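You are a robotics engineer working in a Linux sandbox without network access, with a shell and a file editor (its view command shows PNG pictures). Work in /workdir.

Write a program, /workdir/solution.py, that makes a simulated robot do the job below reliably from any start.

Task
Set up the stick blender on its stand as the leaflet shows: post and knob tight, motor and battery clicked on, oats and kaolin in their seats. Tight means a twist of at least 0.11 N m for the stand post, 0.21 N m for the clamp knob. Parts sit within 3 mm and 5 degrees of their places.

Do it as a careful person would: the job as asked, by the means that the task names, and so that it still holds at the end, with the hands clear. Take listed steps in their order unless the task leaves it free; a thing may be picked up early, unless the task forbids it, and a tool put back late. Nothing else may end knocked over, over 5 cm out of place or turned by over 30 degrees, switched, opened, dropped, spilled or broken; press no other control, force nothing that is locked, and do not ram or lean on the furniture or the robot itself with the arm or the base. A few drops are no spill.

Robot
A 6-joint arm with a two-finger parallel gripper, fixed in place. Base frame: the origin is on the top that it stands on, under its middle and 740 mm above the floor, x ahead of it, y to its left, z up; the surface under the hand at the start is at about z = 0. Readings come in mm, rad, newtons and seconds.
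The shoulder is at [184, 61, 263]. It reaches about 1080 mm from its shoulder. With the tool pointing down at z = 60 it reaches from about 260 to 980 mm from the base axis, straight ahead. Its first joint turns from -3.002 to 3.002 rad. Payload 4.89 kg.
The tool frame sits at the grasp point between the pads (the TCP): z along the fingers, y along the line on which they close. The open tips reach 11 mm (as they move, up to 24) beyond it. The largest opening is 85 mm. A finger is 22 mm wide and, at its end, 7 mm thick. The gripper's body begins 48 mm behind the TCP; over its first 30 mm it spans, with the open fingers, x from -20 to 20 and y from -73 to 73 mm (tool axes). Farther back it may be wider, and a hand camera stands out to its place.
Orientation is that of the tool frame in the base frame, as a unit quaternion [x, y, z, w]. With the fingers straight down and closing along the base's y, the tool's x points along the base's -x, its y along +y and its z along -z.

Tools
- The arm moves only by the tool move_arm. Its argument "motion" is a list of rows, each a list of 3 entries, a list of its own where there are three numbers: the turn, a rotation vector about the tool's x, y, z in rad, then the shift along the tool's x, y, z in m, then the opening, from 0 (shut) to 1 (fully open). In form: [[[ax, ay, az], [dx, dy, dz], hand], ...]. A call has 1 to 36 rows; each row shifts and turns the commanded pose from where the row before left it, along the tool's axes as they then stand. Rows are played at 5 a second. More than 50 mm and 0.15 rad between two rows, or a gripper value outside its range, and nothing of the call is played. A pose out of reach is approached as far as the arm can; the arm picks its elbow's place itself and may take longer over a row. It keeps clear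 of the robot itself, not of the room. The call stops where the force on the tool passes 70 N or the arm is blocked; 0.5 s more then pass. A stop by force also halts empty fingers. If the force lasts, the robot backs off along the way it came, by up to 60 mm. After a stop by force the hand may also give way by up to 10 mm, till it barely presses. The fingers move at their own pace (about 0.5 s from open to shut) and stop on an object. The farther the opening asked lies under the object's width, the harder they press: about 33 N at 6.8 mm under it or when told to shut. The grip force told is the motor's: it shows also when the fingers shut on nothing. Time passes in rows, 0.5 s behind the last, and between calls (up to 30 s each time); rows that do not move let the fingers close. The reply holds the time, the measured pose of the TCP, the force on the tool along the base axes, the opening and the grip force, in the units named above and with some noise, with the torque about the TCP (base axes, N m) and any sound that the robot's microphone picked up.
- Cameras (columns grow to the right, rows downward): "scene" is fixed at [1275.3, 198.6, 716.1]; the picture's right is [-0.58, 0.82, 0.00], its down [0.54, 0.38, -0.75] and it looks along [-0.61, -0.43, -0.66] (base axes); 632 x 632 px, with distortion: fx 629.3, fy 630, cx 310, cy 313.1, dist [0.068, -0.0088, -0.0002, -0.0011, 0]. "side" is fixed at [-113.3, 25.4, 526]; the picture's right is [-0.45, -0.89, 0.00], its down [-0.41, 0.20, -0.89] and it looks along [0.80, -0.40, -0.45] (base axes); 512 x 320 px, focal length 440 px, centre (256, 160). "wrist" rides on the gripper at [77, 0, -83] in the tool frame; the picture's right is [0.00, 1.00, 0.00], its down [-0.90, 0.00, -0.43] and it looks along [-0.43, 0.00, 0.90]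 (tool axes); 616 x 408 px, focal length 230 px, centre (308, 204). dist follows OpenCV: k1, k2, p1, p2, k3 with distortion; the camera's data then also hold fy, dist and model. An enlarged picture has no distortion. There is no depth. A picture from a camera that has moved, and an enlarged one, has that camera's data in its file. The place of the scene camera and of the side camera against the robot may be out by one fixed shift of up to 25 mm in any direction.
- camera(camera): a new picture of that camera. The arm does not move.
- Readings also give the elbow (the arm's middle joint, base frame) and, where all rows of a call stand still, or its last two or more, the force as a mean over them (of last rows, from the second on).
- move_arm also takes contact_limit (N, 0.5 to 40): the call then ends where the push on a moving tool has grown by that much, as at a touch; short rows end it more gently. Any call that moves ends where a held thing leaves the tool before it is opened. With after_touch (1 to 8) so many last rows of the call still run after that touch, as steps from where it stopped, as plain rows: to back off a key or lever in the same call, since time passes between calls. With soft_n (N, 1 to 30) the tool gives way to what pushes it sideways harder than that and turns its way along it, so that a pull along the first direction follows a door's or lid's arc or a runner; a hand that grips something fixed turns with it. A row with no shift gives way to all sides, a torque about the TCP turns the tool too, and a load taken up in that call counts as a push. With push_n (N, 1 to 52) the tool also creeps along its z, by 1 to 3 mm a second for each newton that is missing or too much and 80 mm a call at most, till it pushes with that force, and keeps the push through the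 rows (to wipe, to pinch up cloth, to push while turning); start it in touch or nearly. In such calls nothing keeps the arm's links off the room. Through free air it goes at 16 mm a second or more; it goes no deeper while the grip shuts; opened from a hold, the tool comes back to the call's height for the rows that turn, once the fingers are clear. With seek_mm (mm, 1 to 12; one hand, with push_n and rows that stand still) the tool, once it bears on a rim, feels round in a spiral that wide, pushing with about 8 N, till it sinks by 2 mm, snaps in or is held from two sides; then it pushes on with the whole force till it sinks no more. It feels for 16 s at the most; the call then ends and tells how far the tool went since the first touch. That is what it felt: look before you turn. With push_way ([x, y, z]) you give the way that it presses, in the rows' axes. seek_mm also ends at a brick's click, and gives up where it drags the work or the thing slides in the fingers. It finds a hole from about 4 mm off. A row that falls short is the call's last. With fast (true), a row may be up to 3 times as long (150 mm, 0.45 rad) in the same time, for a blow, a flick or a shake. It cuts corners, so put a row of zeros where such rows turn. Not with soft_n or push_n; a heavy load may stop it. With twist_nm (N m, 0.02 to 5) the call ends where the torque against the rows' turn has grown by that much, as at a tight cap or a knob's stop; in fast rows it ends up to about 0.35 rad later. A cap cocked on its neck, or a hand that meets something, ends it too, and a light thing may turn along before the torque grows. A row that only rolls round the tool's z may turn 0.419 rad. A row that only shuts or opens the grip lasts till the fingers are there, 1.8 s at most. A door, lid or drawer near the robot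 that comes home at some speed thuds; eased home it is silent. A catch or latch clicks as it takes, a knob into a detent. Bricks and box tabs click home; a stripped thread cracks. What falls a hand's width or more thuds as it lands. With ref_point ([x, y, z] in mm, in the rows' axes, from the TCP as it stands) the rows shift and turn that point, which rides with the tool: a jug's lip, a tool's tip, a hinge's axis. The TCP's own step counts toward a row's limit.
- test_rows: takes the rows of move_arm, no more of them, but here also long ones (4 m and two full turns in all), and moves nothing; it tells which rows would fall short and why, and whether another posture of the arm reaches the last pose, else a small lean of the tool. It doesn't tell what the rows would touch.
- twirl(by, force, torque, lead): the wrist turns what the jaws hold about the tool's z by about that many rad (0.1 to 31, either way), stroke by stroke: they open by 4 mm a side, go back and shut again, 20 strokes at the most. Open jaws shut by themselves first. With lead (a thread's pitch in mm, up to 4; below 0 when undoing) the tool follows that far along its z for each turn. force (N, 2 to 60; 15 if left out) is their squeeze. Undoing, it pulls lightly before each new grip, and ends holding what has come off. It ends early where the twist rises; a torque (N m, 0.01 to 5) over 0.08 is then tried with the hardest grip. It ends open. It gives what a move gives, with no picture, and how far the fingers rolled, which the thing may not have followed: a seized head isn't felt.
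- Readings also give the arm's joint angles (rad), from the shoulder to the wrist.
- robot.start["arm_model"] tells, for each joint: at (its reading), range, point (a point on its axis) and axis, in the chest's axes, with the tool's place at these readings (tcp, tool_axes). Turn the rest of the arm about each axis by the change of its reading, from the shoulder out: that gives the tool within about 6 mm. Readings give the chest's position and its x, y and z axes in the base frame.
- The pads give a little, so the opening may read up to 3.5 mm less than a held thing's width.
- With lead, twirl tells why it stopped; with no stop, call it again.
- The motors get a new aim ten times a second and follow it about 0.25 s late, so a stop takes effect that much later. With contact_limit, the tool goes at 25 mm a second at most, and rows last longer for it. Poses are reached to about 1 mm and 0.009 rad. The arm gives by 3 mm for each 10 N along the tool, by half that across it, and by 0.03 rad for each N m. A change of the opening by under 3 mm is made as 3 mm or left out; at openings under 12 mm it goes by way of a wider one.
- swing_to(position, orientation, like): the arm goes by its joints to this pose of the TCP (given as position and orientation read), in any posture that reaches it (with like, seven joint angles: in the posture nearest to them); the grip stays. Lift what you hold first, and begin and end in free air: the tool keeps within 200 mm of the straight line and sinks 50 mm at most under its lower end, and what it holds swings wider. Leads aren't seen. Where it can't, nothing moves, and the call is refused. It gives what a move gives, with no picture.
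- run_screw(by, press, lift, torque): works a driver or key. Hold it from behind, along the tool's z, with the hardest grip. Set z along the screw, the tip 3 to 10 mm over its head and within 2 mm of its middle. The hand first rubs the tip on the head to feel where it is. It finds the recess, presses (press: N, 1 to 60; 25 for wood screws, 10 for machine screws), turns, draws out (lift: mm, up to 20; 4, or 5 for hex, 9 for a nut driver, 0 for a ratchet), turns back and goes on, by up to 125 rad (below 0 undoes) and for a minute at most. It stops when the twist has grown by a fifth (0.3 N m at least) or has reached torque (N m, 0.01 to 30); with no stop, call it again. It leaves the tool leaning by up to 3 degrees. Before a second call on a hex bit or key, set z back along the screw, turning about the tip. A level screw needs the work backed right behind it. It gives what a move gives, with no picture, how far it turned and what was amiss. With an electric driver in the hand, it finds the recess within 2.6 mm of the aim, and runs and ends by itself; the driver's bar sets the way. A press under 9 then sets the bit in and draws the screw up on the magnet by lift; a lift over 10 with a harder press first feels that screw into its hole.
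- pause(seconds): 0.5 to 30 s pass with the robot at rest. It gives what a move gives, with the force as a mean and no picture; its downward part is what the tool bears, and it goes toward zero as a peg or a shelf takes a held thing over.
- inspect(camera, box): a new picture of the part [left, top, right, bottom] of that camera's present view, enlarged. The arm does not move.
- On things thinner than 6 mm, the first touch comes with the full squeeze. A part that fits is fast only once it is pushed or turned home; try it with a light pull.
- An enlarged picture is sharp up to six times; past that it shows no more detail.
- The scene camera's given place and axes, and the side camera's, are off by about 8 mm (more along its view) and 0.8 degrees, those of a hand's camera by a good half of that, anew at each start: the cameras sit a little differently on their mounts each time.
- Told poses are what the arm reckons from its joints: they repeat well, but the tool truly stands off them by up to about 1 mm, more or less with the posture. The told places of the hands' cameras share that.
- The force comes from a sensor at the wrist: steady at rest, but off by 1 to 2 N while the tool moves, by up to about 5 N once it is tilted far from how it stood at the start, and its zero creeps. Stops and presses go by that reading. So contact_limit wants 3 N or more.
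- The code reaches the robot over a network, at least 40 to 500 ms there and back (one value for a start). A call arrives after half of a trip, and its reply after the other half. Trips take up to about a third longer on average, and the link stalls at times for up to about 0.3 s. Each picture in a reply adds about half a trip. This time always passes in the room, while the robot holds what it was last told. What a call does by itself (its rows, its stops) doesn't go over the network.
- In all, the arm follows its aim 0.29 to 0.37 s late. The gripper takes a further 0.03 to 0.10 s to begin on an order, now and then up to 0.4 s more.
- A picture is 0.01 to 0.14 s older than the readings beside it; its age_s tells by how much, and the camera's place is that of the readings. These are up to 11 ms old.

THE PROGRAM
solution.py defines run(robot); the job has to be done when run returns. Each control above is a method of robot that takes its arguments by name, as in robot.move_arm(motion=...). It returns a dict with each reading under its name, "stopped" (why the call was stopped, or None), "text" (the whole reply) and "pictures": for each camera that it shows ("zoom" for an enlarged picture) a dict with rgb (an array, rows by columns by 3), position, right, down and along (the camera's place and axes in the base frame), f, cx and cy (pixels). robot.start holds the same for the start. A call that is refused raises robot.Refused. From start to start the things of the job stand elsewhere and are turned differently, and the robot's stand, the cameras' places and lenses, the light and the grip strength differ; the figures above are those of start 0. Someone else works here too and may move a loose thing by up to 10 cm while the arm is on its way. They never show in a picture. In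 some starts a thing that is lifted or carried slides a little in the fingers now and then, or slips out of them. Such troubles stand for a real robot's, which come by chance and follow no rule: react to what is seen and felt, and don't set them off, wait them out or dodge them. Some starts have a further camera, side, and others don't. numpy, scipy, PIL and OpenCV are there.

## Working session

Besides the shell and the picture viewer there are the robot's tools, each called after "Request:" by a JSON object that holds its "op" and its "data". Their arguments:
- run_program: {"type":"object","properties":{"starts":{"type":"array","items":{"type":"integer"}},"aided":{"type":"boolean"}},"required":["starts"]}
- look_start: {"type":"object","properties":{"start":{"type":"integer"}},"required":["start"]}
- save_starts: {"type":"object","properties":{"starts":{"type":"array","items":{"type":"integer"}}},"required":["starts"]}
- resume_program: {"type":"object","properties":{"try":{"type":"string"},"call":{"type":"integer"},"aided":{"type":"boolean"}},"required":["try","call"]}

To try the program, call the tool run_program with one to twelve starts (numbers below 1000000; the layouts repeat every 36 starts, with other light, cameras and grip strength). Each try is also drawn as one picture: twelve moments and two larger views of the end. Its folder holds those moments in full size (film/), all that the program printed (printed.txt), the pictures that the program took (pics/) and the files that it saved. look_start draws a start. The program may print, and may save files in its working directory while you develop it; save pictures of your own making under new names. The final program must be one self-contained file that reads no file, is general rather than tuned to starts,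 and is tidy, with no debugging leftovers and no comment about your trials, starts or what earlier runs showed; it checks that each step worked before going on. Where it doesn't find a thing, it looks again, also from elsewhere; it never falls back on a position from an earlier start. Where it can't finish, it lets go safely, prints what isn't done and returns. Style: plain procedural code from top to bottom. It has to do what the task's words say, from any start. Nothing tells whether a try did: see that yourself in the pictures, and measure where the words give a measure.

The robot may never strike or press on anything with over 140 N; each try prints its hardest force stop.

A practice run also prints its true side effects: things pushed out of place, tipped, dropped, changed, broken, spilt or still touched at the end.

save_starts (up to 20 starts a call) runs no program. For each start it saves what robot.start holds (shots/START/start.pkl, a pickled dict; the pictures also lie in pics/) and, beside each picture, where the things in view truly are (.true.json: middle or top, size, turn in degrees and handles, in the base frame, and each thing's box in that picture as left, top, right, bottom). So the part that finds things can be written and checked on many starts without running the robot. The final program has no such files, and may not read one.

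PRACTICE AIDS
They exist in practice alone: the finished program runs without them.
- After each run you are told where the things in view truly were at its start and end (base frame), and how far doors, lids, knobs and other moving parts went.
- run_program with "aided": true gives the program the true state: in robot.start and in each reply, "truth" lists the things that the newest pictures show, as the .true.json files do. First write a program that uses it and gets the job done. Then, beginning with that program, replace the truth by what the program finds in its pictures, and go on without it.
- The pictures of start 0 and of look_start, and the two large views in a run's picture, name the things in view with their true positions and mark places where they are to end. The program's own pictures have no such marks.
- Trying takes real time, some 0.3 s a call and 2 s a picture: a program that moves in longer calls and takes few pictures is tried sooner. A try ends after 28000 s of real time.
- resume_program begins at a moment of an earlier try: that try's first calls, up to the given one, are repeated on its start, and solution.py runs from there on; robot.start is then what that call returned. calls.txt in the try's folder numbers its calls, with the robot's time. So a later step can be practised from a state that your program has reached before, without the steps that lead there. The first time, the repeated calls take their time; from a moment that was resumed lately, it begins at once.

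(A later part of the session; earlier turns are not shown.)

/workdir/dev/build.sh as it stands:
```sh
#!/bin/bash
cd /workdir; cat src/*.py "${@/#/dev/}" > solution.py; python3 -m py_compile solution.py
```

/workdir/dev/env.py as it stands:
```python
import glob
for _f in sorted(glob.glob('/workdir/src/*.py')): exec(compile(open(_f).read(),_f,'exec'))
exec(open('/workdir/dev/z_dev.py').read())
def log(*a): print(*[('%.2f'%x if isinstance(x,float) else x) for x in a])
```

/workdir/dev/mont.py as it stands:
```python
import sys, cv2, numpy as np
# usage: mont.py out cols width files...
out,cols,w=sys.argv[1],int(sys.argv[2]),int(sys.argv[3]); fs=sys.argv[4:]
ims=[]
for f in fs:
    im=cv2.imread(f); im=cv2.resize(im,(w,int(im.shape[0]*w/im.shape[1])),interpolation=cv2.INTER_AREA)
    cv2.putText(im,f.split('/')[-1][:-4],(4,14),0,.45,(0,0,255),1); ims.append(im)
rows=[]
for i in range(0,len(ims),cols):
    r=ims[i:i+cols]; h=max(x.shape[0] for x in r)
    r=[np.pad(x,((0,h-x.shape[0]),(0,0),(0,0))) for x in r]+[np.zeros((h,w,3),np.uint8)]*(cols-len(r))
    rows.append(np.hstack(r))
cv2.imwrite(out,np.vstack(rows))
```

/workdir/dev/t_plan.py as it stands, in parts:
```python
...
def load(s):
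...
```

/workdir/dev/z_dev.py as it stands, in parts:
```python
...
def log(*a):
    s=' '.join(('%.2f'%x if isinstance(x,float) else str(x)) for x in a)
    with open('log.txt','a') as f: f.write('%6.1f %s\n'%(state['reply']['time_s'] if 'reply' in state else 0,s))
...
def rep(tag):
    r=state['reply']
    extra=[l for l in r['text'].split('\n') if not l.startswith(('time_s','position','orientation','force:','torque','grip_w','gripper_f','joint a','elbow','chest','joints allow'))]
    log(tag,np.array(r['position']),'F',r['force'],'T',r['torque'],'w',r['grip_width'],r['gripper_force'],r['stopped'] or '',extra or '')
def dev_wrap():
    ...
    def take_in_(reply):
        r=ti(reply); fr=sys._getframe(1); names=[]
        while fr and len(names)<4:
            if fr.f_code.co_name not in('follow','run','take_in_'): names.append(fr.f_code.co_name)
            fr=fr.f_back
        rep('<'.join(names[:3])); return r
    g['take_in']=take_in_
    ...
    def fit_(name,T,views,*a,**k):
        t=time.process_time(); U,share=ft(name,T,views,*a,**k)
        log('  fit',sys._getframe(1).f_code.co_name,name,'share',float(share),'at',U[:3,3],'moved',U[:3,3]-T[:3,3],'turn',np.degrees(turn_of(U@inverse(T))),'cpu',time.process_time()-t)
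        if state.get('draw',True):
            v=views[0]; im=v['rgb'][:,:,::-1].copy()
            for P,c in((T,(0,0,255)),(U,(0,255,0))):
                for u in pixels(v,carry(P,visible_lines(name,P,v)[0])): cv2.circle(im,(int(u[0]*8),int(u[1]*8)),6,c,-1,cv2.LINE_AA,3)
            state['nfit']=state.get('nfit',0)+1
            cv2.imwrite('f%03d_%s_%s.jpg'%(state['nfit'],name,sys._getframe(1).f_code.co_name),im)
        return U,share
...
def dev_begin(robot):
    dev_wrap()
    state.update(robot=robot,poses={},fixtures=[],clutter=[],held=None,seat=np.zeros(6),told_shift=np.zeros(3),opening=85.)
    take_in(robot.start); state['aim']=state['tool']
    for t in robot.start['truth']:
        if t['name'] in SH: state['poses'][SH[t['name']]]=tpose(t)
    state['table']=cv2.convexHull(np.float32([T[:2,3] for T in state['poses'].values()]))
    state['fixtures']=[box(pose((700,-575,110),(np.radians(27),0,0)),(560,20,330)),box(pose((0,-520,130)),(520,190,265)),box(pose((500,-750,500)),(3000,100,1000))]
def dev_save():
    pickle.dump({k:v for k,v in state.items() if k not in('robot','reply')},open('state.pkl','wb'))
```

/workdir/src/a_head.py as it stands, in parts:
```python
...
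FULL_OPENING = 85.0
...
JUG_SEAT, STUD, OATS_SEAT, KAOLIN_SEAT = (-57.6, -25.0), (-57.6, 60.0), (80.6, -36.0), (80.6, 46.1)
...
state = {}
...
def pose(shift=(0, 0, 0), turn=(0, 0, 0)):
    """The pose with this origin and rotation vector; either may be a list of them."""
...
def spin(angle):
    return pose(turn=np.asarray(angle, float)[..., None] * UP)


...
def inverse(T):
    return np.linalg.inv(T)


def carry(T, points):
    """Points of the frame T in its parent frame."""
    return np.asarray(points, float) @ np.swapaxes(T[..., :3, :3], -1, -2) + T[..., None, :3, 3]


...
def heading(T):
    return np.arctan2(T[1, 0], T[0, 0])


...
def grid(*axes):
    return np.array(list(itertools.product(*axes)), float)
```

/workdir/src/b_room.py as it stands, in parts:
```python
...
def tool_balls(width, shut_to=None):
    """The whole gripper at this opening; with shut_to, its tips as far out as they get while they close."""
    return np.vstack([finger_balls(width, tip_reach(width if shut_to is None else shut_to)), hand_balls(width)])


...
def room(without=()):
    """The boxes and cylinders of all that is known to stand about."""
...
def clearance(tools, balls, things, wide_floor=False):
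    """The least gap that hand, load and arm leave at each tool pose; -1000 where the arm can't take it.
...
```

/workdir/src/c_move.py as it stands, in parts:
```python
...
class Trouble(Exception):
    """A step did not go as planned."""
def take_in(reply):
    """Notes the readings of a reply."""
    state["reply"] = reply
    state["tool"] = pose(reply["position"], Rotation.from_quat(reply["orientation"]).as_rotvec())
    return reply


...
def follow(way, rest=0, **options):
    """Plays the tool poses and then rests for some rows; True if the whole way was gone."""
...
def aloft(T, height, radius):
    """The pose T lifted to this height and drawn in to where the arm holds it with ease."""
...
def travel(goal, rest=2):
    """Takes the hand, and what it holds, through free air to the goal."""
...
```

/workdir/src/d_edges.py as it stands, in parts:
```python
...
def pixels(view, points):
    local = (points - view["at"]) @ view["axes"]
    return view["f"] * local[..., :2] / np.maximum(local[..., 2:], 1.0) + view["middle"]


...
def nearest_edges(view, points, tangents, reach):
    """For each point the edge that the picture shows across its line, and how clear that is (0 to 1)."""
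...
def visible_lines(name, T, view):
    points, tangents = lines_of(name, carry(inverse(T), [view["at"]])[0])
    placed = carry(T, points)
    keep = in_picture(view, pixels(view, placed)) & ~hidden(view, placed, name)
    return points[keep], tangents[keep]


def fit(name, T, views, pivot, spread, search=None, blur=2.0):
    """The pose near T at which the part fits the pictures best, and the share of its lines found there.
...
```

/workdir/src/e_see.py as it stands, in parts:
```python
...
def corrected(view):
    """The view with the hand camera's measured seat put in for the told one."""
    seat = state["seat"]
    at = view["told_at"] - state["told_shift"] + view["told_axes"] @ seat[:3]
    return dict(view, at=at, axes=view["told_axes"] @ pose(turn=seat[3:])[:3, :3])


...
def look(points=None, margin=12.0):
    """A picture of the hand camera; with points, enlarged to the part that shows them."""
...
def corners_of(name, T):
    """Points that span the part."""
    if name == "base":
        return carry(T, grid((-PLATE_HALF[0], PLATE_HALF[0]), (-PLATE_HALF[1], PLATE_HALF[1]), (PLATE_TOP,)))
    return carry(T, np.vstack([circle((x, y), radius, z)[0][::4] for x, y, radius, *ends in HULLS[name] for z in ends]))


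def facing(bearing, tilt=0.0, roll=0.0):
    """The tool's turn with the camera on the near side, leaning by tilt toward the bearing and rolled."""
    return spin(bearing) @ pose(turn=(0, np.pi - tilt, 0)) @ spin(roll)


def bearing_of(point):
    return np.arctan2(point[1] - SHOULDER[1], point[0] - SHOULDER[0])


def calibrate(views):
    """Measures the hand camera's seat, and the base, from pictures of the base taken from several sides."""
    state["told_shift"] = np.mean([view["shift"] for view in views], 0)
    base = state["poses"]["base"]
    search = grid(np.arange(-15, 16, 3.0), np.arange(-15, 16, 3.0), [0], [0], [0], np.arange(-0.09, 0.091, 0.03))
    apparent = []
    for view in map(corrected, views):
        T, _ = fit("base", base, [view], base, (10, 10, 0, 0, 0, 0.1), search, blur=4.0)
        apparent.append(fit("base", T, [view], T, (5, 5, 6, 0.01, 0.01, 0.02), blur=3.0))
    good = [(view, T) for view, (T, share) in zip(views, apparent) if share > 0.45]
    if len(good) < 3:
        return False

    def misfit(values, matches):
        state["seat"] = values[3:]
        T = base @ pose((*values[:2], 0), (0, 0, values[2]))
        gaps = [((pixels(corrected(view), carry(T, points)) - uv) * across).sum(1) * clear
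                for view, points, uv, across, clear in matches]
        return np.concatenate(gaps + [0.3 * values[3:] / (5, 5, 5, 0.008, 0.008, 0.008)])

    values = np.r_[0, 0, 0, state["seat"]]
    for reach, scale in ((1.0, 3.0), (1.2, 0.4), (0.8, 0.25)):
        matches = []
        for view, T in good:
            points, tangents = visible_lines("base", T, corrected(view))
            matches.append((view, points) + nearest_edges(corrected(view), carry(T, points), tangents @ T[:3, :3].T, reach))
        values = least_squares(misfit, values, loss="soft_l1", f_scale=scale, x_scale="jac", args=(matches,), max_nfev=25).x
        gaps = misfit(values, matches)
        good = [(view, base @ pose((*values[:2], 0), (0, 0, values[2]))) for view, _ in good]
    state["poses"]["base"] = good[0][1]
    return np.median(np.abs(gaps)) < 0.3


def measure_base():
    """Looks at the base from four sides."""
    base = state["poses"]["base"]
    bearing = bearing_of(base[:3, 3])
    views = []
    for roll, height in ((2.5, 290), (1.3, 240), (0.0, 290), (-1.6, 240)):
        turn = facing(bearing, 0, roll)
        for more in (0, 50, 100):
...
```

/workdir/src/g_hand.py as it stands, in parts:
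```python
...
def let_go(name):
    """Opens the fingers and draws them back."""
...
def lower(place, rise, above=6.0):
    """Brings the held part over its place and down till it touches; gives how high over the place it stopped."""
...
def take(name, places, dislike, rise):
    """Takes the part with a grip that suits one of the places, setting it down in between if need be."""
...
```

View /tmp/a.jpg

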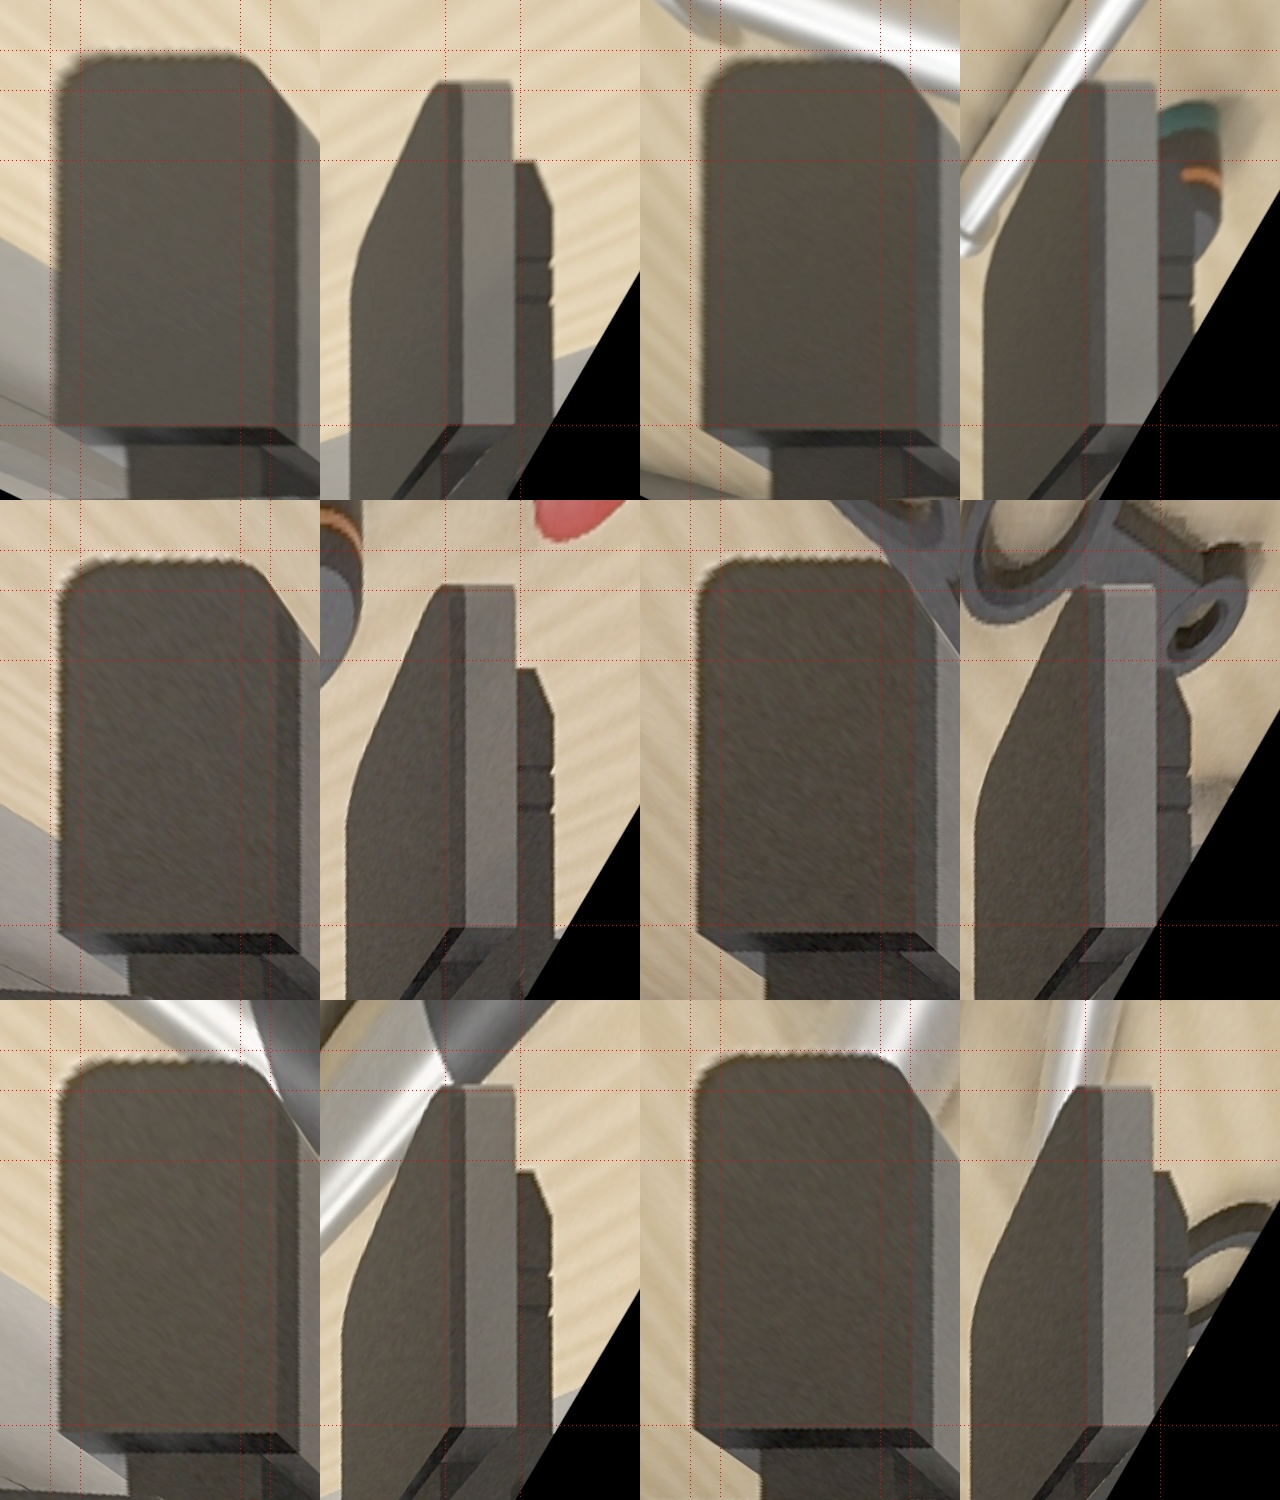

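```bash
cd /workdir && python3 - <<'E'
s=open('src/e_see.py').read()
s=s[:s.index('def calibrate(views):')]+'''def calibrate(views):
    """Measures the hand camera's seat, and the base, from pictures of the base taken from several sides."""
    state["told_shift"] = np.mean([view["shift"] for view in views], 0)
    base = state["poses"]["base"]
    search = grid(np.arange(-15, 16, 3.0), np.arange(-15, 16, 3.0), [0], [0], [0], np.arange(-0.06, 0.061, 0.03))
    matches = []
    for view in map(corrected, views):
        T, _ = fit("base", base, [view], base, (10, 10, 0, 0, 0, 0.1), search, blur=4.0)
        T, share = fit("base", T, [view], T, (5, 5, 6, 0.01, 0.01, 0.02), blur=3.0)
        points, tangents = visible_lines("base", T, view)
        if share > 0.5:
            matches.append((view, points) + nearest_edges(view, carry(T, points), tangents @ T[:3, :3].T, 0.8))
    if len(matches) < 5:
        return False

    def misfit(values, bound):
        state["seat"] = values[3:9]
        T = base @ pose((*values[:2], 0), (0, 0, values[2]))
        errors = [values[3:9] / (3, 3, 3, 0.006, 0.006, 0.006), values[9:] / 0.3]
        for (view, points, uv, across, clear), stray in zip(matches, values[9:].reshape(-1, 3)):
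            gaps = ((pixels(corrected(view), carry(T, points) + stray) - uv) * across).sum(1) * clear
            errors.append(bound * np.arctan(gaps / bound) * 30 / np.sqrt(len(points)))
        return np.concatenate(errors)

    values = np.zeros(9 + 3 * len(matches))
    for bound in (20.0, 0.6):
        values = least_squares(misfit, values, x_scale="jac", args=(bound,), max_nfev=12).x
    state["seat"] = values[3:9]
    state["poses"]["base"] = base @ pose((*values[:2], 0), (0, 0, values[2]))
    return np.abs(values[9:]).max() < 1.5


def measure_base():
    """Looks at the base from many sides."""
    middle = state["poses"]["base"][:3, 3]
    views = []
    for roll, pitch, sway, ahead, aside, away in (
            (2.7, 0, 0, 20, -100, 260), (2.7, -0.5, 0, 0, 0, 260), (1.4, 0, 0, 20, 0, 230), (1.4, 0.5, 0, 0, 0, 260),
            (0, 0, 0, 40, -130, 270), (0, 0, 0.5, 0, 0, 240), (0, 0.5, 0, 0, 0, 240), (0, 0, -0.5, 0, 0, 240),
            (0, 0, 0, 40, 130, 270), (-1.5, 0.4, 0, 0, 0, 260), (-1.5, 0, 0, -20, 0, 340)):
        for more in (0, 60):
            goal = pose(middle) @ facing(bearing_of(middle), 0, roll) @ pose(turn=(sway, pitch, 0))
            goal = aloft(goal @ pose((ahead, aside, -away - more)), 0, 2000)
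            if clearance(goal[None], tool_balls(FULL_OPENING), room())[0] > 30:
                travel(goal, rest=3)
                views.append(look(corners_of("base", state["poses"]["base"])))
                break
    return calibrate(views)


'''
open('src/e_see.py','w').write(s)
E
cat > /tmp/t.py <<'E'
exec(open('/workdir/dev/env.py').read())
ref=pickle.load(open('/tmp/seats.pkl','rb')); k=np.array([1,1,1,57.3,57.3,57.3])
want=[(2.7,0,0,-20,100,260),(2.7,-.5,0,0,0,260),(1.4,0,0,-20,0,240),(1.4,.5,0,0,0,260),(0,0,0,-40,130,270),(0,0,.5,0,0,240),(0,.5,0,0,0,240),(0,0,-.5,0,0,240),(0,0,0,-40,-130,270),(-1.5,.4,0,0,0,260),(-1.5,0,0,20,0,380)]
for s in (0,3,11):
    views,fing,base,poses=pickle.load(open(f'runs/012_start{s}/cal.pkl','rb'))
    state.update(poses=poses,fixtures=[],clutter=[],held=None,seat=np.zeros(6))
    views=[v for v in views if v['spec'] in want]
    for v in views: v['lab']=cv2.GaussianBlur(cv2.cvtColor(np.float32(v['rgb']) / 255, cv2.COLOR_RGB2Lab), (0, 0), 0.8)
    t=time.process_time(); ok=calibrate(views)
    print(s,len(views),ok,(state['seat']-ref[s][4:])*k,(inverse(base)@state['poses']['base'])[:2,3]-ref[s][:2],np.degrees(heading(inverse(base)@state['poses']['base'])-ref[s][2]),time.process_time()-t)
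E
python3 /tmp/t.py
```

```text
0 9 True [-0.19  0.31 -0.18  0.03  0.02 -0.01] [-0.02  0.06] 0.013609030564410358 12.106545637
3 9 True [-0.18  0.11 -0.15  0.03  0.01  0.03] [0.08 0.04] -0.02199632383624738 11.489818709
11 9 True [ 0.11  0.09 -0.2   0.01 -0.02  0.01] [ 0.04 -0.04] -0.025783883253656662 11.811126642000001
```

```bash
cd /workdir && python3 - <<'E'
s=open('dev/z_dev.py').read()
s=s.replace('''    log(tag,np.array(r['position']),'F',r['force'],'T',r['torque'],'w',r['grip_width'],r['gripper_force'],r['stopped'] or '',extra or '')''','''    mf=[l[12:] for l in extra if l.startswith('mean force')]; extra=[l[:110] for l in extra if not l.startswith(('mean force','stopped'))]
    log(tag,np.array(r['position']),'F',mf[0] if mf else r['force'],'T',r['torque'],'w',r['grip_width'],(r['stopped'] or '')[:75],' | '.join(extra))''')
s=s.replace("if state.get('draw',True):","if state.get('draw',True) and sys._getframe(1).f_code.co_name!='calibrate':")
s=s.replace("        log('  fit',","        if sys._getframe(1).f_code.co_name!='calibrate': log('  fit',")
s=s.replace("'<'.join(names[:3])","'<'.join(names[:2])")
open('dev/z_dev.py','w').write(s)
E
cat > dev/e6.py <<'E'
def search_for(name): raise Trouble('lost '+name)
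def put(name,xy,z,rise,above,deep=4):
    B=state['poses']['base']; n=1 if name in('jug','holder') else 24
    places=B@pose((*xy,z))@spin(np.radians(np.arange(n)*15))
    place=take(name,places,np.zeros(n),rise)
    log('HIGH',name,lower(place,rise,above)); look()
    return place
def push(n):
    follow(np.array([state['aim']]),8,push_n=n); log('PUSHED',n,(state['tool']@state['held'][1])[:3,3])
def screw(name,tq):
    for k in range(6):
        r=take_in(state['robot'].twirl(by=6,force=15,torque=tq,lead=1.5)); state['aim']=state['tool']
        if r['stopped']: break
def run(robot):
    dev_begin(robot)
    try:
        measure_base()
        P=put('post',STUD,16,35,18); screw('post',.16); let_go('post'); state['poses']['post']=P; look()
        P=put('jug',JUG_SEAT,16,25,12); let_go('jug'); look()
        P=put('shaft',JUG_SEAT,18,135,8); let_go('shaft'); look()
        P=put('lid',JUG_SEAT,129.5,85,6); let_go('lid'); look()
        P=put('holder',JUG_SEAT,164.7,48,6); let_go('holder'); look()
        P=put('knob',STUD,178.7,28,16); screw('knob',.3); let_go('knob'); state['poses']['knob']=P; look()
        P=put('motor',JUG_SEAT,184,30,16); push(10); push(20); push(30); let_go('motor'); look()
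        P=put('battery',JUG_SEAT,288,27,14); push(10); push(20); push(30); let_go('battery'); look()
        P=put('oats',OATS_SEAT,16,22,10); let_go('oats'); look()
        P=put('kaolin',KAOLIN_SEAT,16,22,10); let_go('kaolin'); look()
    except Trouble as e: print('trouble',e)
    dev_save()
E
dev/build.sh z_dev.py e6.py
```

```text
(no output)
```

Request:
{"op": "run_program", "data": {"starts": [0], "aided": true}}

```text
start 0: the program ran to its end; ended at 696 s after 190 calls; force stops 1, the hardest at 70 N; side effects: none; picture: runs/013_start0/film.png
truly, at the start (base frame, mm): blender stand base middle [708.0, -347.0, 15.0], turned -176.0 degrees; blending jug middle [942.0, -369.0, 60.0], turned 103.0 degrees; stand blender shaft middle [866.0, -158.0, 90.0], turned 146.0 degrees; splash lid middle [479.0, -415.0, 17.0], turned 180.0 degrees; holder arm middle [630.0, -75.0, 7.0], turned -70.0 degrees; oats dose jar middle [374.0, -543.0, 28.0], turned 74.0 degrees; kaolin dose jar middle [314.0, -317.0, 28.0], turned 174.0 degrees; stand post middle [481.0, -297.0, 16.0], turned 18.0 degrees; clamp knob middle [742.0, -171.0, 11.0], turned -163.0 degrees; blender motor middle [1025.0, -155.0, 23.0], turned 136.0 degrees; battery pack middle [390.0, -265.0, 22.0], turned -178.0 degrees; letter n block middle [255.0, -248.0, 12.0], turned -90.0 degrees; letter l block middle [200.0, -248.0, 12.0], turned 0.0 degrees; letter a block middle [255.0, -183.0, 12.0], turned 180.0 degrees; lock wedge middle [145.0, -293.0, 11.0], turned 180.0 degrees; letter t block middle [200.0, -183.0, 12.0], turned 180.0 degrees
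truly, at the end (base frame, mm): blender stand base middle [708.0, -347.0, 15.0], turned -176.0 degrees; blending jug middle [769.0, -317.0, 76.0], turned -176.0 degrees; stand blender shaft middle [765.0, -317.0, 110.0], turned 124.0 degrees; splash lid middle [766.0, -318.0, 147.0], turned -178.0 degrees; holder arm middle [767.0, -354.0, 171.0], turned -177.0 degrees; oats dose jar middle [374.0, -543.0, 28.0], turned 74.0 degrees; kaolin dose jar middle [314.0, -317.0, 28.0], turned 174.0 degrees; stand post middle [769.0, -403.0, 104.0], turned 116.0 degrees; clamp knob middle [769.0, -403.0, 189.0], turned -107.0 degrees; blender motor middle [765.0, -317.0, 244.0], turned 139.0 degrees; battery pack middle [765.0, -317.0, 313.0], turned -115.0 degrees; blender stand leaflet middle [663.0, -598.0, 133.0], turned 180.0 degrees
truly, parts that move: light switch rocker turns from -7 (shut) to 7 (open) degrees: 7 at the start, 7 to 7 on the way, 7 at the end
trouble there is no way to take the oats
```

```bash
cd /workdir && grep -v 'measure_base\|set_opening<approach\|travel<approach\|<let_go' runs/013_start0/log.txt | cut -c1-230 | sed 's/stopped in row \([0-9]*\): the force on the tool changed.*/TOUCH \1/; s/  */ /g' | grep -v 'move<grasp\|travel<lower\| plan '
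```

```text
 0.0 dev_begin<<module> [ 384.9 -356.6 344.3] F [0.0, 0.0, 0.0] T [0.0, 0.0, 0.0] w 85.10 
 68.7 fit on_table post share 0.70 at [ 455.12 -213.84 16.34] moved [ 1.3 -0.48 0. ] turn [ 0. -0. -0.93] cpu 0.31
 77.2 set_opening<grasp [ 482.2 -302.5 28. ] F [-2.55, 0.48, -1.03] T [0.08, -0.27, -0.16] w 22.00 
 79.4 move<lift [ 482.3 -302.8 68. ] F [-2.81, 0.68, -3.93] T [0.14, -0.23, -0.16] w 22.00 
 79.4 fit in_hand post share 0.75 at [ 455.31 -213.17 55.18] moved [-0.08 0.68 -0.9 ] turn [-2.24 -0.89 -0.14] cpu 0.33
 86.0 fit in_hand post share 0.80 at [ 518.93 -198.84 39.39] moved [-0.31 0.52 0.34] turn [ 0.44 0.28 -0.05] cpu 0.32
 88.6 move<lower [ 513.7 -188.8 132.9] F [2.52, 0.38, -0.02] T [0.2, 0.35, -0.33] w 22.00 
 92.0 move<lower [ 513.9 -189.1 99.7] F [2.8, 0.7, 0.2] T [0.24, 0.38, -0.36] w 22.00 
 94.8 move<lower [ 513.6 -188.8 93.8] F [2.8, 0.3, 2.3] T [0.21, 0.34, -0.34] w 22.00 TOUCH 10
 105.1 fit on_table post share 0.68 at [ 519.49 -201.06 0.04] moved [-0.2 -0.72 0. ] turn [-0. -0. -0.] cpu 0.24
 113.4 set_opening<grasp [ 520. -200.3 136.5] F [-0.13, 0.26, 1.2] T [-0.04, -0.02, 0.02] w 22.00 
 115.7 move<lift [ 519.6 -200.2 176.3] F [-0.26, 0.22, -1.85] T [-0.04, -0.02, -0.01] w 22.00 
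 115.7 fit in_hand post share 0.76 at [ 519.65 -200.04 39.11] moved [-0.09 0.11 -1.24] turn [ 0.25 0.21 -0. ] cpu 0.28
 120.1 fit in_hand post share 0.75 at [ 769.76 -403.33 50.73] moved [-0.02 -0.02 -0.1 ] turn [ 0.01 0.02 -0. ] cpu 0.30
 122.7 move<lower [ 769.1 -402.2 188.4] F [-0.07, 0.06, -1.28] T [0.02, 0.02, 0.01] w 22.00 
 124.9 move<lower [ 768.9 -402.4 171.9] F [0.3, 0.3, -1.3] T [-0.02, 0.05, 0.01] w 22.00 
 129.2 move<lower [ 769.4 -402.3 156.4] F [0.0, 0.1, -1.9] T [-0.02, -0.02, 0.01] w 22.00 TOUCH 17
 129.2 HIGH post 3.07
 158.1 screw<<module> [ 769.1 -402.1 155.7] F [0.16, -0.08, 0.22] T [0.02, 0.03, 0.0] w 33.10 fingers rolled: 6.004 | strokes: 4
 178.1 screw<<module> [ 771.1 -402.6 154.7] F [-0.26, 0.42, 0.46] T [-0.02, -0.03, 0.01] w 34.00 fingers rolled: 6.004 | strokes: 3
 205.8 screw<<module> [ 769.4 -403.1 154.2] F [-0.12, 0.33, 0.39] T [0.01, 0.0, 0.01] w 34.00 fingers rolled: 6.004 | strokes: 3
 228.3 screw<<module> [ 769.2 -402.3 155.3] F [0.3, 0.07, 0.03] T [0.0, 0.08, 0.0] w 34.00 the twist at the wrist rose to the torque asked for fingers rolled: 0.663 | strokes: 2
 240.8 fit on_table jug share 0.56 at [ 941.44 -364.99 0. ] moved [ 0.46 -0.37 0. ] turn [ 0. 0. -0.1] cpu 0.34
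 249.5 set_opening<grasp [ 895.6 -341.8 114.9] F [-0.02, 0.37, 2.01] T [-0.09, -0.12, 0.04] w 5.60 
 251.7 move<lift [ 895.2 -342. 153.8] F [0.19, 0.33, -0.83] T [-0.05, 0.09, -0.01] w 5.60 
 251.7 fit in_hand jug share 0.50 at [ 938.13 -364.83 39.22] moved [-3.05 0.95 -0.61] turn [-0.1 1.7 -0.37] cpu 0.38
 259.0 fit in_hand jug share 0.49 at [ 763.18 -318.5 40.93] moved [-0.49 -0.42 0.29] turn [-0.06 0.08 0.08] cpu 0.43
 261.6 move<lower [ 734.7 -360.8 153.8] F [-0.52, 0.42, -0.33] T [-0.07, -0.07, 0.02] w 5.60 
 263.7 move<lower [ 734.5 -360.6 140.7] F [-0.6, 0.0, -0.7] T [-0.01, -0.05, 0.03] w 5.60 
 267.6 move<lower [ 735.1 -360. 130. ] F [0.3, 0.2, 0.5] T [-0.02, -0.06, 0.02] w 5.60 TOUCH 15
 267.6 HIGH jug 1.00
 278.1 fit on_table shaft share 0.75 at [ 866.13 -157.75 0. ] moved [0.13 0.25 0. ] turn [ 0. 0. -0.] cpu 0.24
 286.4 set_opening<grasp [ 865.7 -157. 156.5] F [-0.2, 0.36, 1.14] T [-0.03, 0.02, 0.02] w 33.70 
 288.6 move<lift [ 865.7 -156.7 196.1] F [-0.07, 0.17, -1.94] T [0.0, -0.01, 0.0] w 33.70 
 288.6 fit in_hand shaft share 0.79 at [ 865.92 -157.12 40.28] moved [ 0.29 -0.33 0.04] turn [-0.05 0.14 -0. ] cpu 0.30
 293.5 fit in_hand shaft share 0.80 at [ 762.4 -317.86 152.54] moved [-0.12 0.03 -0.03] turn [0.02 0.05 0. ] cpu 0.32
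 296.1 move<lower [ 761.8 -317.2 308.1] F [0.23, 0.32, -1.34] T [-0.04, 0.04, 0.01] w 33.70 
 304.4 move<lower [ 763.2 -317.8 200.5] F [0.1, 0.4, -1.6] T [-0.05, 0.03, 0.02] w 33.70 
 306.9 move<lower [ 763.2 -317.7 179.7] F [-0.1, 0.0, -1.7] T [0.01, -0.01, 0.02] w 33.70 
 309.2 move<lower [ 763.3 -317.5 176.6] F [0.5, 0.1, -1.5] T [-0.02, 0.06, 0.02] w 33.70 TOUCH 7
 309.2 HIGH shaft 2.62
 320.4 fit on_table lid share 0.83 at [ 479.04 -415.2 0. ] moved [ 0.04 -0.2 0. ] turn [0. 0. 0.] cpu 0.32
 328.9 set_opening<grasp [ 480.4 -415.8 35.7] F [-0.62, 0.27, 0.98] T [0.02, -0.07, 0.0] w 48.10 
 331.1 move<lift [ 480.4 -416. 75.6] F [-0.71, 0.53, -0.92] T [-0.08, -0.05, 0.01] w 48.10 
 331.1 fit in_hand lid share 0.83 at [ 478.83 -414.61 40.39] moved [-0.03 -0.08 0.63] turn [ 0.13 0.11 -0. ] cpu 0.38
 336.5 fit in_hand lid share 0.82 at [ 763.1 -320.05 215.86] moved [ 0.04 -0.02 -0.07] turn [ 0.03 -0.01 -0.01] cpu 0.30
 339.1 move<lower [ 764.6 -321.2 250.9] F [-0.86, 0.42, -0.21] T [-0.03, -0.12, -0.01] w 48.10 
 345.6 move<lower [ 764.9 -320.9 171.6] F [-0.8, 0.5, 0.1] T [-0.06, -0.11, 0.0] w 48.10 
 348.3 move<lower [ 764.9 -320.6 165.7] F [-0.3, 0.8, 1.4] T [-0.09, -0.05, 0.0] w 48.10 TOUCH 9
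 348.3 HIGH lid 0.93
 360.0 fit on_table holder share 0.77 at [595.03 -87.71 0. ] moved [0.03 0.03 0. ] turn [ 0. 0. -0.43] cpu 0.29
 368.6 set_opening<grasp [639. -71.2 29.9] F [-0.1, 0.25, 0.8] T [-0.05, -0.04, 0.02] w 18.00 
 370.8 move<lift [638.7 -71.4 69.3] F [-0.01, 0.52, -0.61] T [-0.04, 0.03, 0.0] w 18.00 
 370.8 fit in_hand holder share 0.73 at [594.65 -87.12 40.01] moved [-0.79 -0.42 -1.21] turn [-0.23 0.13 0. ] cpu 0.31
 377.5 fit in_hand holder share 0.71 at [ 763.48 -318.27 213.38] moved [0.03 0.03 0.04] turn [ 0.03 -0.09 0.07] cpu 0.28
 380.0 move<lower [ 767.1 -365. 242.3] F [0.2, -0.15, 0.2] T [0.01, 0.06, 0.01] w 18.00 
 383.9 move<lower [ 767.1 -364.9 203.6] F [-0.3, 0.6, 1.2] T [-0.02, 0.05, 0.0] w 18.00 TOUCH 14
 383.9 HIGH holder 9.67
 395.1 fit on_table knob share 0.65 at [ 742.74 -171.26 0. ] moved [ 0.74 -0.26 0. ] turn [ 0. 0. -0.] cpu 0.19
 403.7 set_opening<grasp [ 744.5 -171.3 25.4] F [-0.16, 0.2, 0.97] T [0.01, 0.01, 0.0] w 32.40 
 405.9 move<lift [ 744.2 -171.3 65. ] F [-0.4, 0.43, -0.48] T [-0.06, -0.01, 0.0] w 32.40 
 405.9 fit in_hand knob share 0.65 at [ 743.2 -170.87 39.93] moved [-1.25 0.62 0.71] turn [ 0.02 0.05 -0. ] cpu 0.28
 411.1 fit in_hand knob share 0.69 at [ 769.11 -402.78 206.64] moved [-0.1 0.17 0.12] turn [ 0.21 0.08 -0. ] cpu 0.26
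 413.6 move<lower [ 769.7 -404.4 231.4] F [-0.18, 0.31, 0.43] T [-0.03, -0.04, 0.01] w 32.40 
 415.4 move<lower [ 769.8 -404.5 219.9] F [-0.2, 0.2, 0.2] T [-0.02, -0.03, 0.02] w 32.40 
 418.3 move<lower [ 769.9 -404.6 210.8] F [0.4, 0.0, 0.9] T [-0.05, 0.02, 0.01] w 32.40 TOUCH 10
 418.3 HIGH knob 6.92
 448.8 screw<<module> [ 769.6 -403.1 209.9] F [-0.12, 0.54, 0.16] T [-0.06, -0.02, 0.01] w 48.40 fingers rolled: 6.004 | strokes: 4
 479.9 screw<<module> [ 769.1 -402.4 209.4] F [0.25, -0.03, 0.29] T [0.03, 0.07, 0.0] w 48.40 fingers rolled: 6.004 | strokes: 4
 511.1 screw<<module> [ 769.3 -402.6 208.3] F [0.08, 0.09, 0.27] T [0.0, 0.02, 0.0] w 48.40 fingers rolled: 6.004 | strokes: 4
 531.7 screw<<module> [ 769.6 -402.5 207.5] F [0.11, 0.31, 0.15] T [-0.03, 0.0, 0.0] w 48.40 fingers rolled: 6.004 | strokes: 3
 561.5 screw<<module> [ 770.1 -403.2 206.7] F [-0.37, 0.25, 0.13] T [0.0, -0.05, 0.0] w 48.40 fingers rolled: 6.004 | strokes: 3
 591.0 screw<<module> [ 768.4 -402.2 206.3] F [0.05, -0.11, 0.47] T [-0.01, -0.02, 0.01] w 48.40 fingers rolled: 6.004 | strokes: 3
 608.9 fit on_table motor share 0.73 at [1065.73 -195. 23. ] moved [-0.99 0.29 0. ] turn [ 0. 0. -0.07] cpu 0.46
 617.5 set_opening<grasp [1005.9 -136.7 22.4] F [2.73, 1.48, 2.23] T [0.02, 0.31, -0.22] w 45.50 
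 619.7 move<lift [1005.8 -137.5 61.6] F [1.98, 0.98, -2.58] T [0.09, 0.37, -0.23] w 45.50 
 619.7 fit in_hand motor share 0.76 at [1065.7 -195.84 62.26] moved [ 1.46 -1.43 1.39] turn [-0.21 -0.17 -0.04] cpu 0.47
 628.5 fit in_hand motor share 0.77 at [ 762.6 -317.18 213.32] moved [-0.15 0.03 0.13] turn [-0.1 0.01 -0.07] cpu 0.48
 631.2 move<lower [ 763.7 -317.9 297.3] F [1.75, 0.94, -2.24] T [0.01, 0.3, -0.16] w 45.50 
 633.2 move<lower [ 763.8 -318. 283.8] F [1.7, 0.8, -2.1] T [0.04, 0.32, -0.13] w 45.50 
 637.3 move<lower [ 764.3 -318.4 271.8] F [2.0, 0.8, -0.9] T [0.05, 0.42, -0.16] w 45.50 TOUCH 16
 637.3 HIGH motor 3.88
 640.7 push<<module> [ 767.5 -320.4 271.7] F [0.64, 2.45, 6.06] T [0.15, 0.54, -0.17] w 45.50 
 640.7 PUSHED 10 [ 767.27 -320.04 187.78]
 643.6 push<<module> [ 771.4 -321.8 270.6] F [-0.14, 5.88, 15.23] T [0.1, 0.35, -0.21] w 45.50 heard: snap
 643.6 PUSHED 20 [ 772.01 -321.75 186.68]
 646.5 push<<module> [ 775.9 -323.4 269.9] F [-0.42, 12.12, 24.43] T [0.21, 0.34, -0.23] w 45.50 
 646.5 PUSHED 30 [ 776.97 -323.18 185.98]
 658.0 fit on_table battery share 0.76 at [ 389.56 -265.37 0. ] moved [-0.44 -0.37 0. ] turn [0. 0. 0.] cpu 0.26
 666.0 set_opening<grasp [ 389.2 -264.9 32.4] F [-0.39, 0.67, 3.26] T [0.02, -0.02, 0.01] w 46.10 stopped in row 1: the force on the tool passed its limit at 70 N (the readi stops so far: 1, the hardest at 70 N
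 668.2 move<lift [ 389.2 -264.8 72.6] F [-0.16, 0.42, -0.88] T [-0.02, 0.03, -0.01] w 46.10 stops so far: 1, the hardest at 70 N
 668.2 fit in_hand battery share 0.58 at [ 388.88 -265.15 41.51] moved [-0.13 -0.38 -0.24] turn [-4.62 -0.19 0. ] cpu 0.52
 674.7 fit in_hand battery share 0.55 at [ 763.59 -317.95 315.56] moved [-0.15 0.07 0.07] turn [ 0.14 0.17 -0. ] cpu 0.48
 677.5 move<lower [ 765.9 -318.8 346.1] F [-0.35, 0.27, -0.01] T [-0.02, -0.05, 0.01] w 46.10 stops so far: 1, the hardest at 70 N
 679.6 move<lower [ 765.9 -318.8 333.5] F [0.0, 0.1, 0.0] T [0.0, -0.04, 0.01] w 46.10 stops so far: 1, the hardest at 70 N
 681.3 move<lower [ 766.3 -318.5 331.5] F [0.2, 0.2, -0.4] T [0.0, -0.05, -0.01] w 46.10 TOUCH 5
 681.3 HIGH battery 12.41
 684.7 push<<module> [ 766. -318.7 328. ] F [0.75, 0.7, 7.0] T [0.05, -0.04, 0.0] w 46.10 stops so far: 1, the hardest at 70 N
 684.7 PUSHED 10 [ 764.04 -317.92 296.89]
 687.8 push<<module> [ 765.8 -318.7 323.9] F [1.17, 0.67, 15.88] T [-0.09, -0.24, 0.02] w 46.10 heard: snap | stops so far: 1, the hardest at 70 N
 687.8 PUSHED 20 [ 764.19 -318.06 292.77]
 690.6 push<<module> [ 765.7 -318.4 323.1] F [0.73, 0.7, 27.02] T [0.09, -0.2, 0.01] w 46.10 stops so far: 1, the hardest at 70 N
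 690.6 PUSHED 30 [ 764.16 -317.72 291.96]
```

```bash
cd /workdir/runs/013_start0; grep -n -B4 'passed its limit' log.txt | cut -c1-250; tail -3 log.txt | cut -c1-200; python3 ../../dev/mont.py /tmp/a.jpg 4 400 $(ls f*.jpg | tail -n +7 | grep -v 'lid\|shaft')
```

```text
168- 658.0 travel<approach [ 389.8 -264.8  107. ] F [0.23, -0.12, 0.51] T [-0.02, 0.03, 0.01] w 72.00  
169- 658.0   fit on_table battery share 0.76 at [ 389.56 -265.37    0.  ] moved [-0.44 -0.37  0.  ] turn [0. 0. 0.] cpu 0.26
170- 660.1 move<grasp [ 389.9 -264.8  107.1] F [-0.1, 0.1, 0.9] T [0.0, 0.01, 0.01] w 72.00  
171- 664.5 move<grasp [ 389.7 -265.4   32. ] F [0.14, -0.07, 0.72] T [0.0, 0.02, 0.01] w 72.00  
172: 666.0 set_opening<grasp [ 389.2 -264.9   32.4] F [-0.39, 0.67, 3.26] T [0.02, -0.02, 0.01] w 46.10 stopped in row 1: the force on the tool passed its limit at 70 N (the readi stops so far: 1, the hardest at 70 N
 695.5   plan oats None 0.05
 695.5   plan oats None 0.14
 695.5   plan oats None 0.14
```

View /tmp/a.jpg

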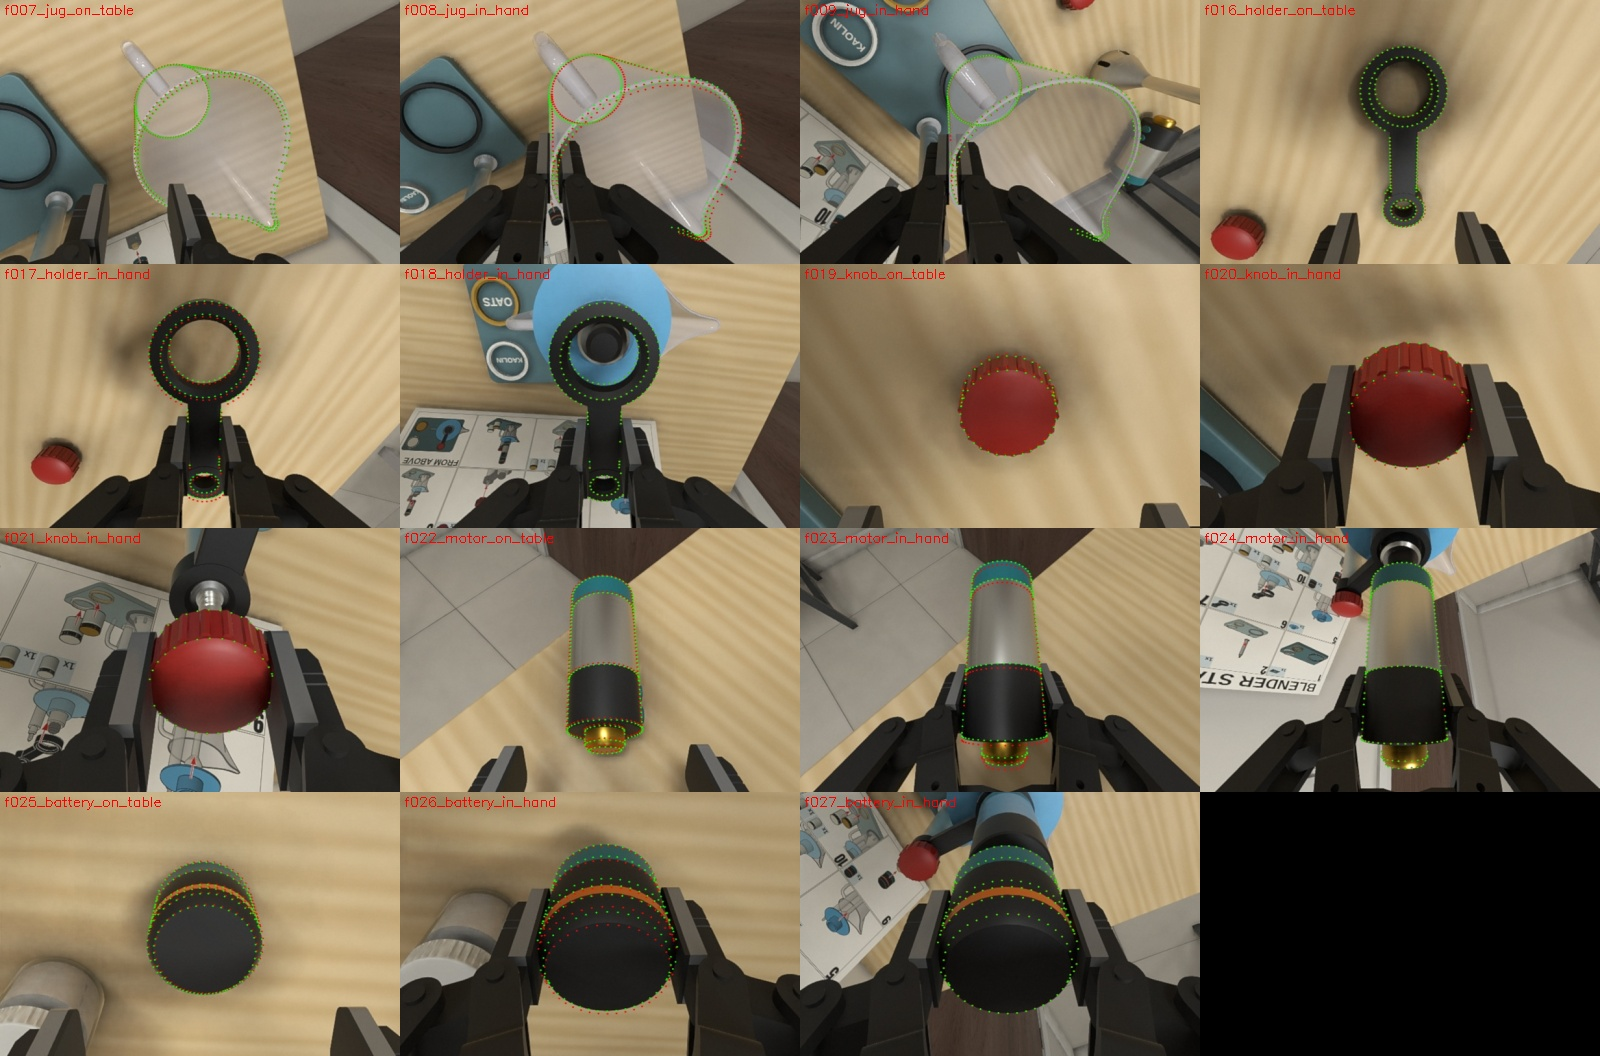

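```bash
cd /workdir
ls runs/006_start7/pics; python3 dev/mont.py /tmp/a.jpg 3 530 runs/006_start7/pics/*wrist*.png
```

```text
000_scene.json
000_scene.png
000_side.json
000_side.png
000_wrist.json
000_wrist.png
003_wrist.json
003_wrist.png
004_zoom.json
004_zoom.png
007_wrist.json
007_wrist.png
008_zoom.json
008_zoom.png
010_wrist.json
010_wrist.png
011_zoom.json
011_zoom.png
014_wrist.json
014_wrist.png
015_zoom.json
015_zoom.png
017_wrist.json
017_wrist.png
018_zoom.json
018_zoom.png
022_zoom.json
022_zoom.png
026_zoom.json
026_zoom.png
029_zoom.json
029_zoom.png
033_zoom.json
033_zoom.png
```

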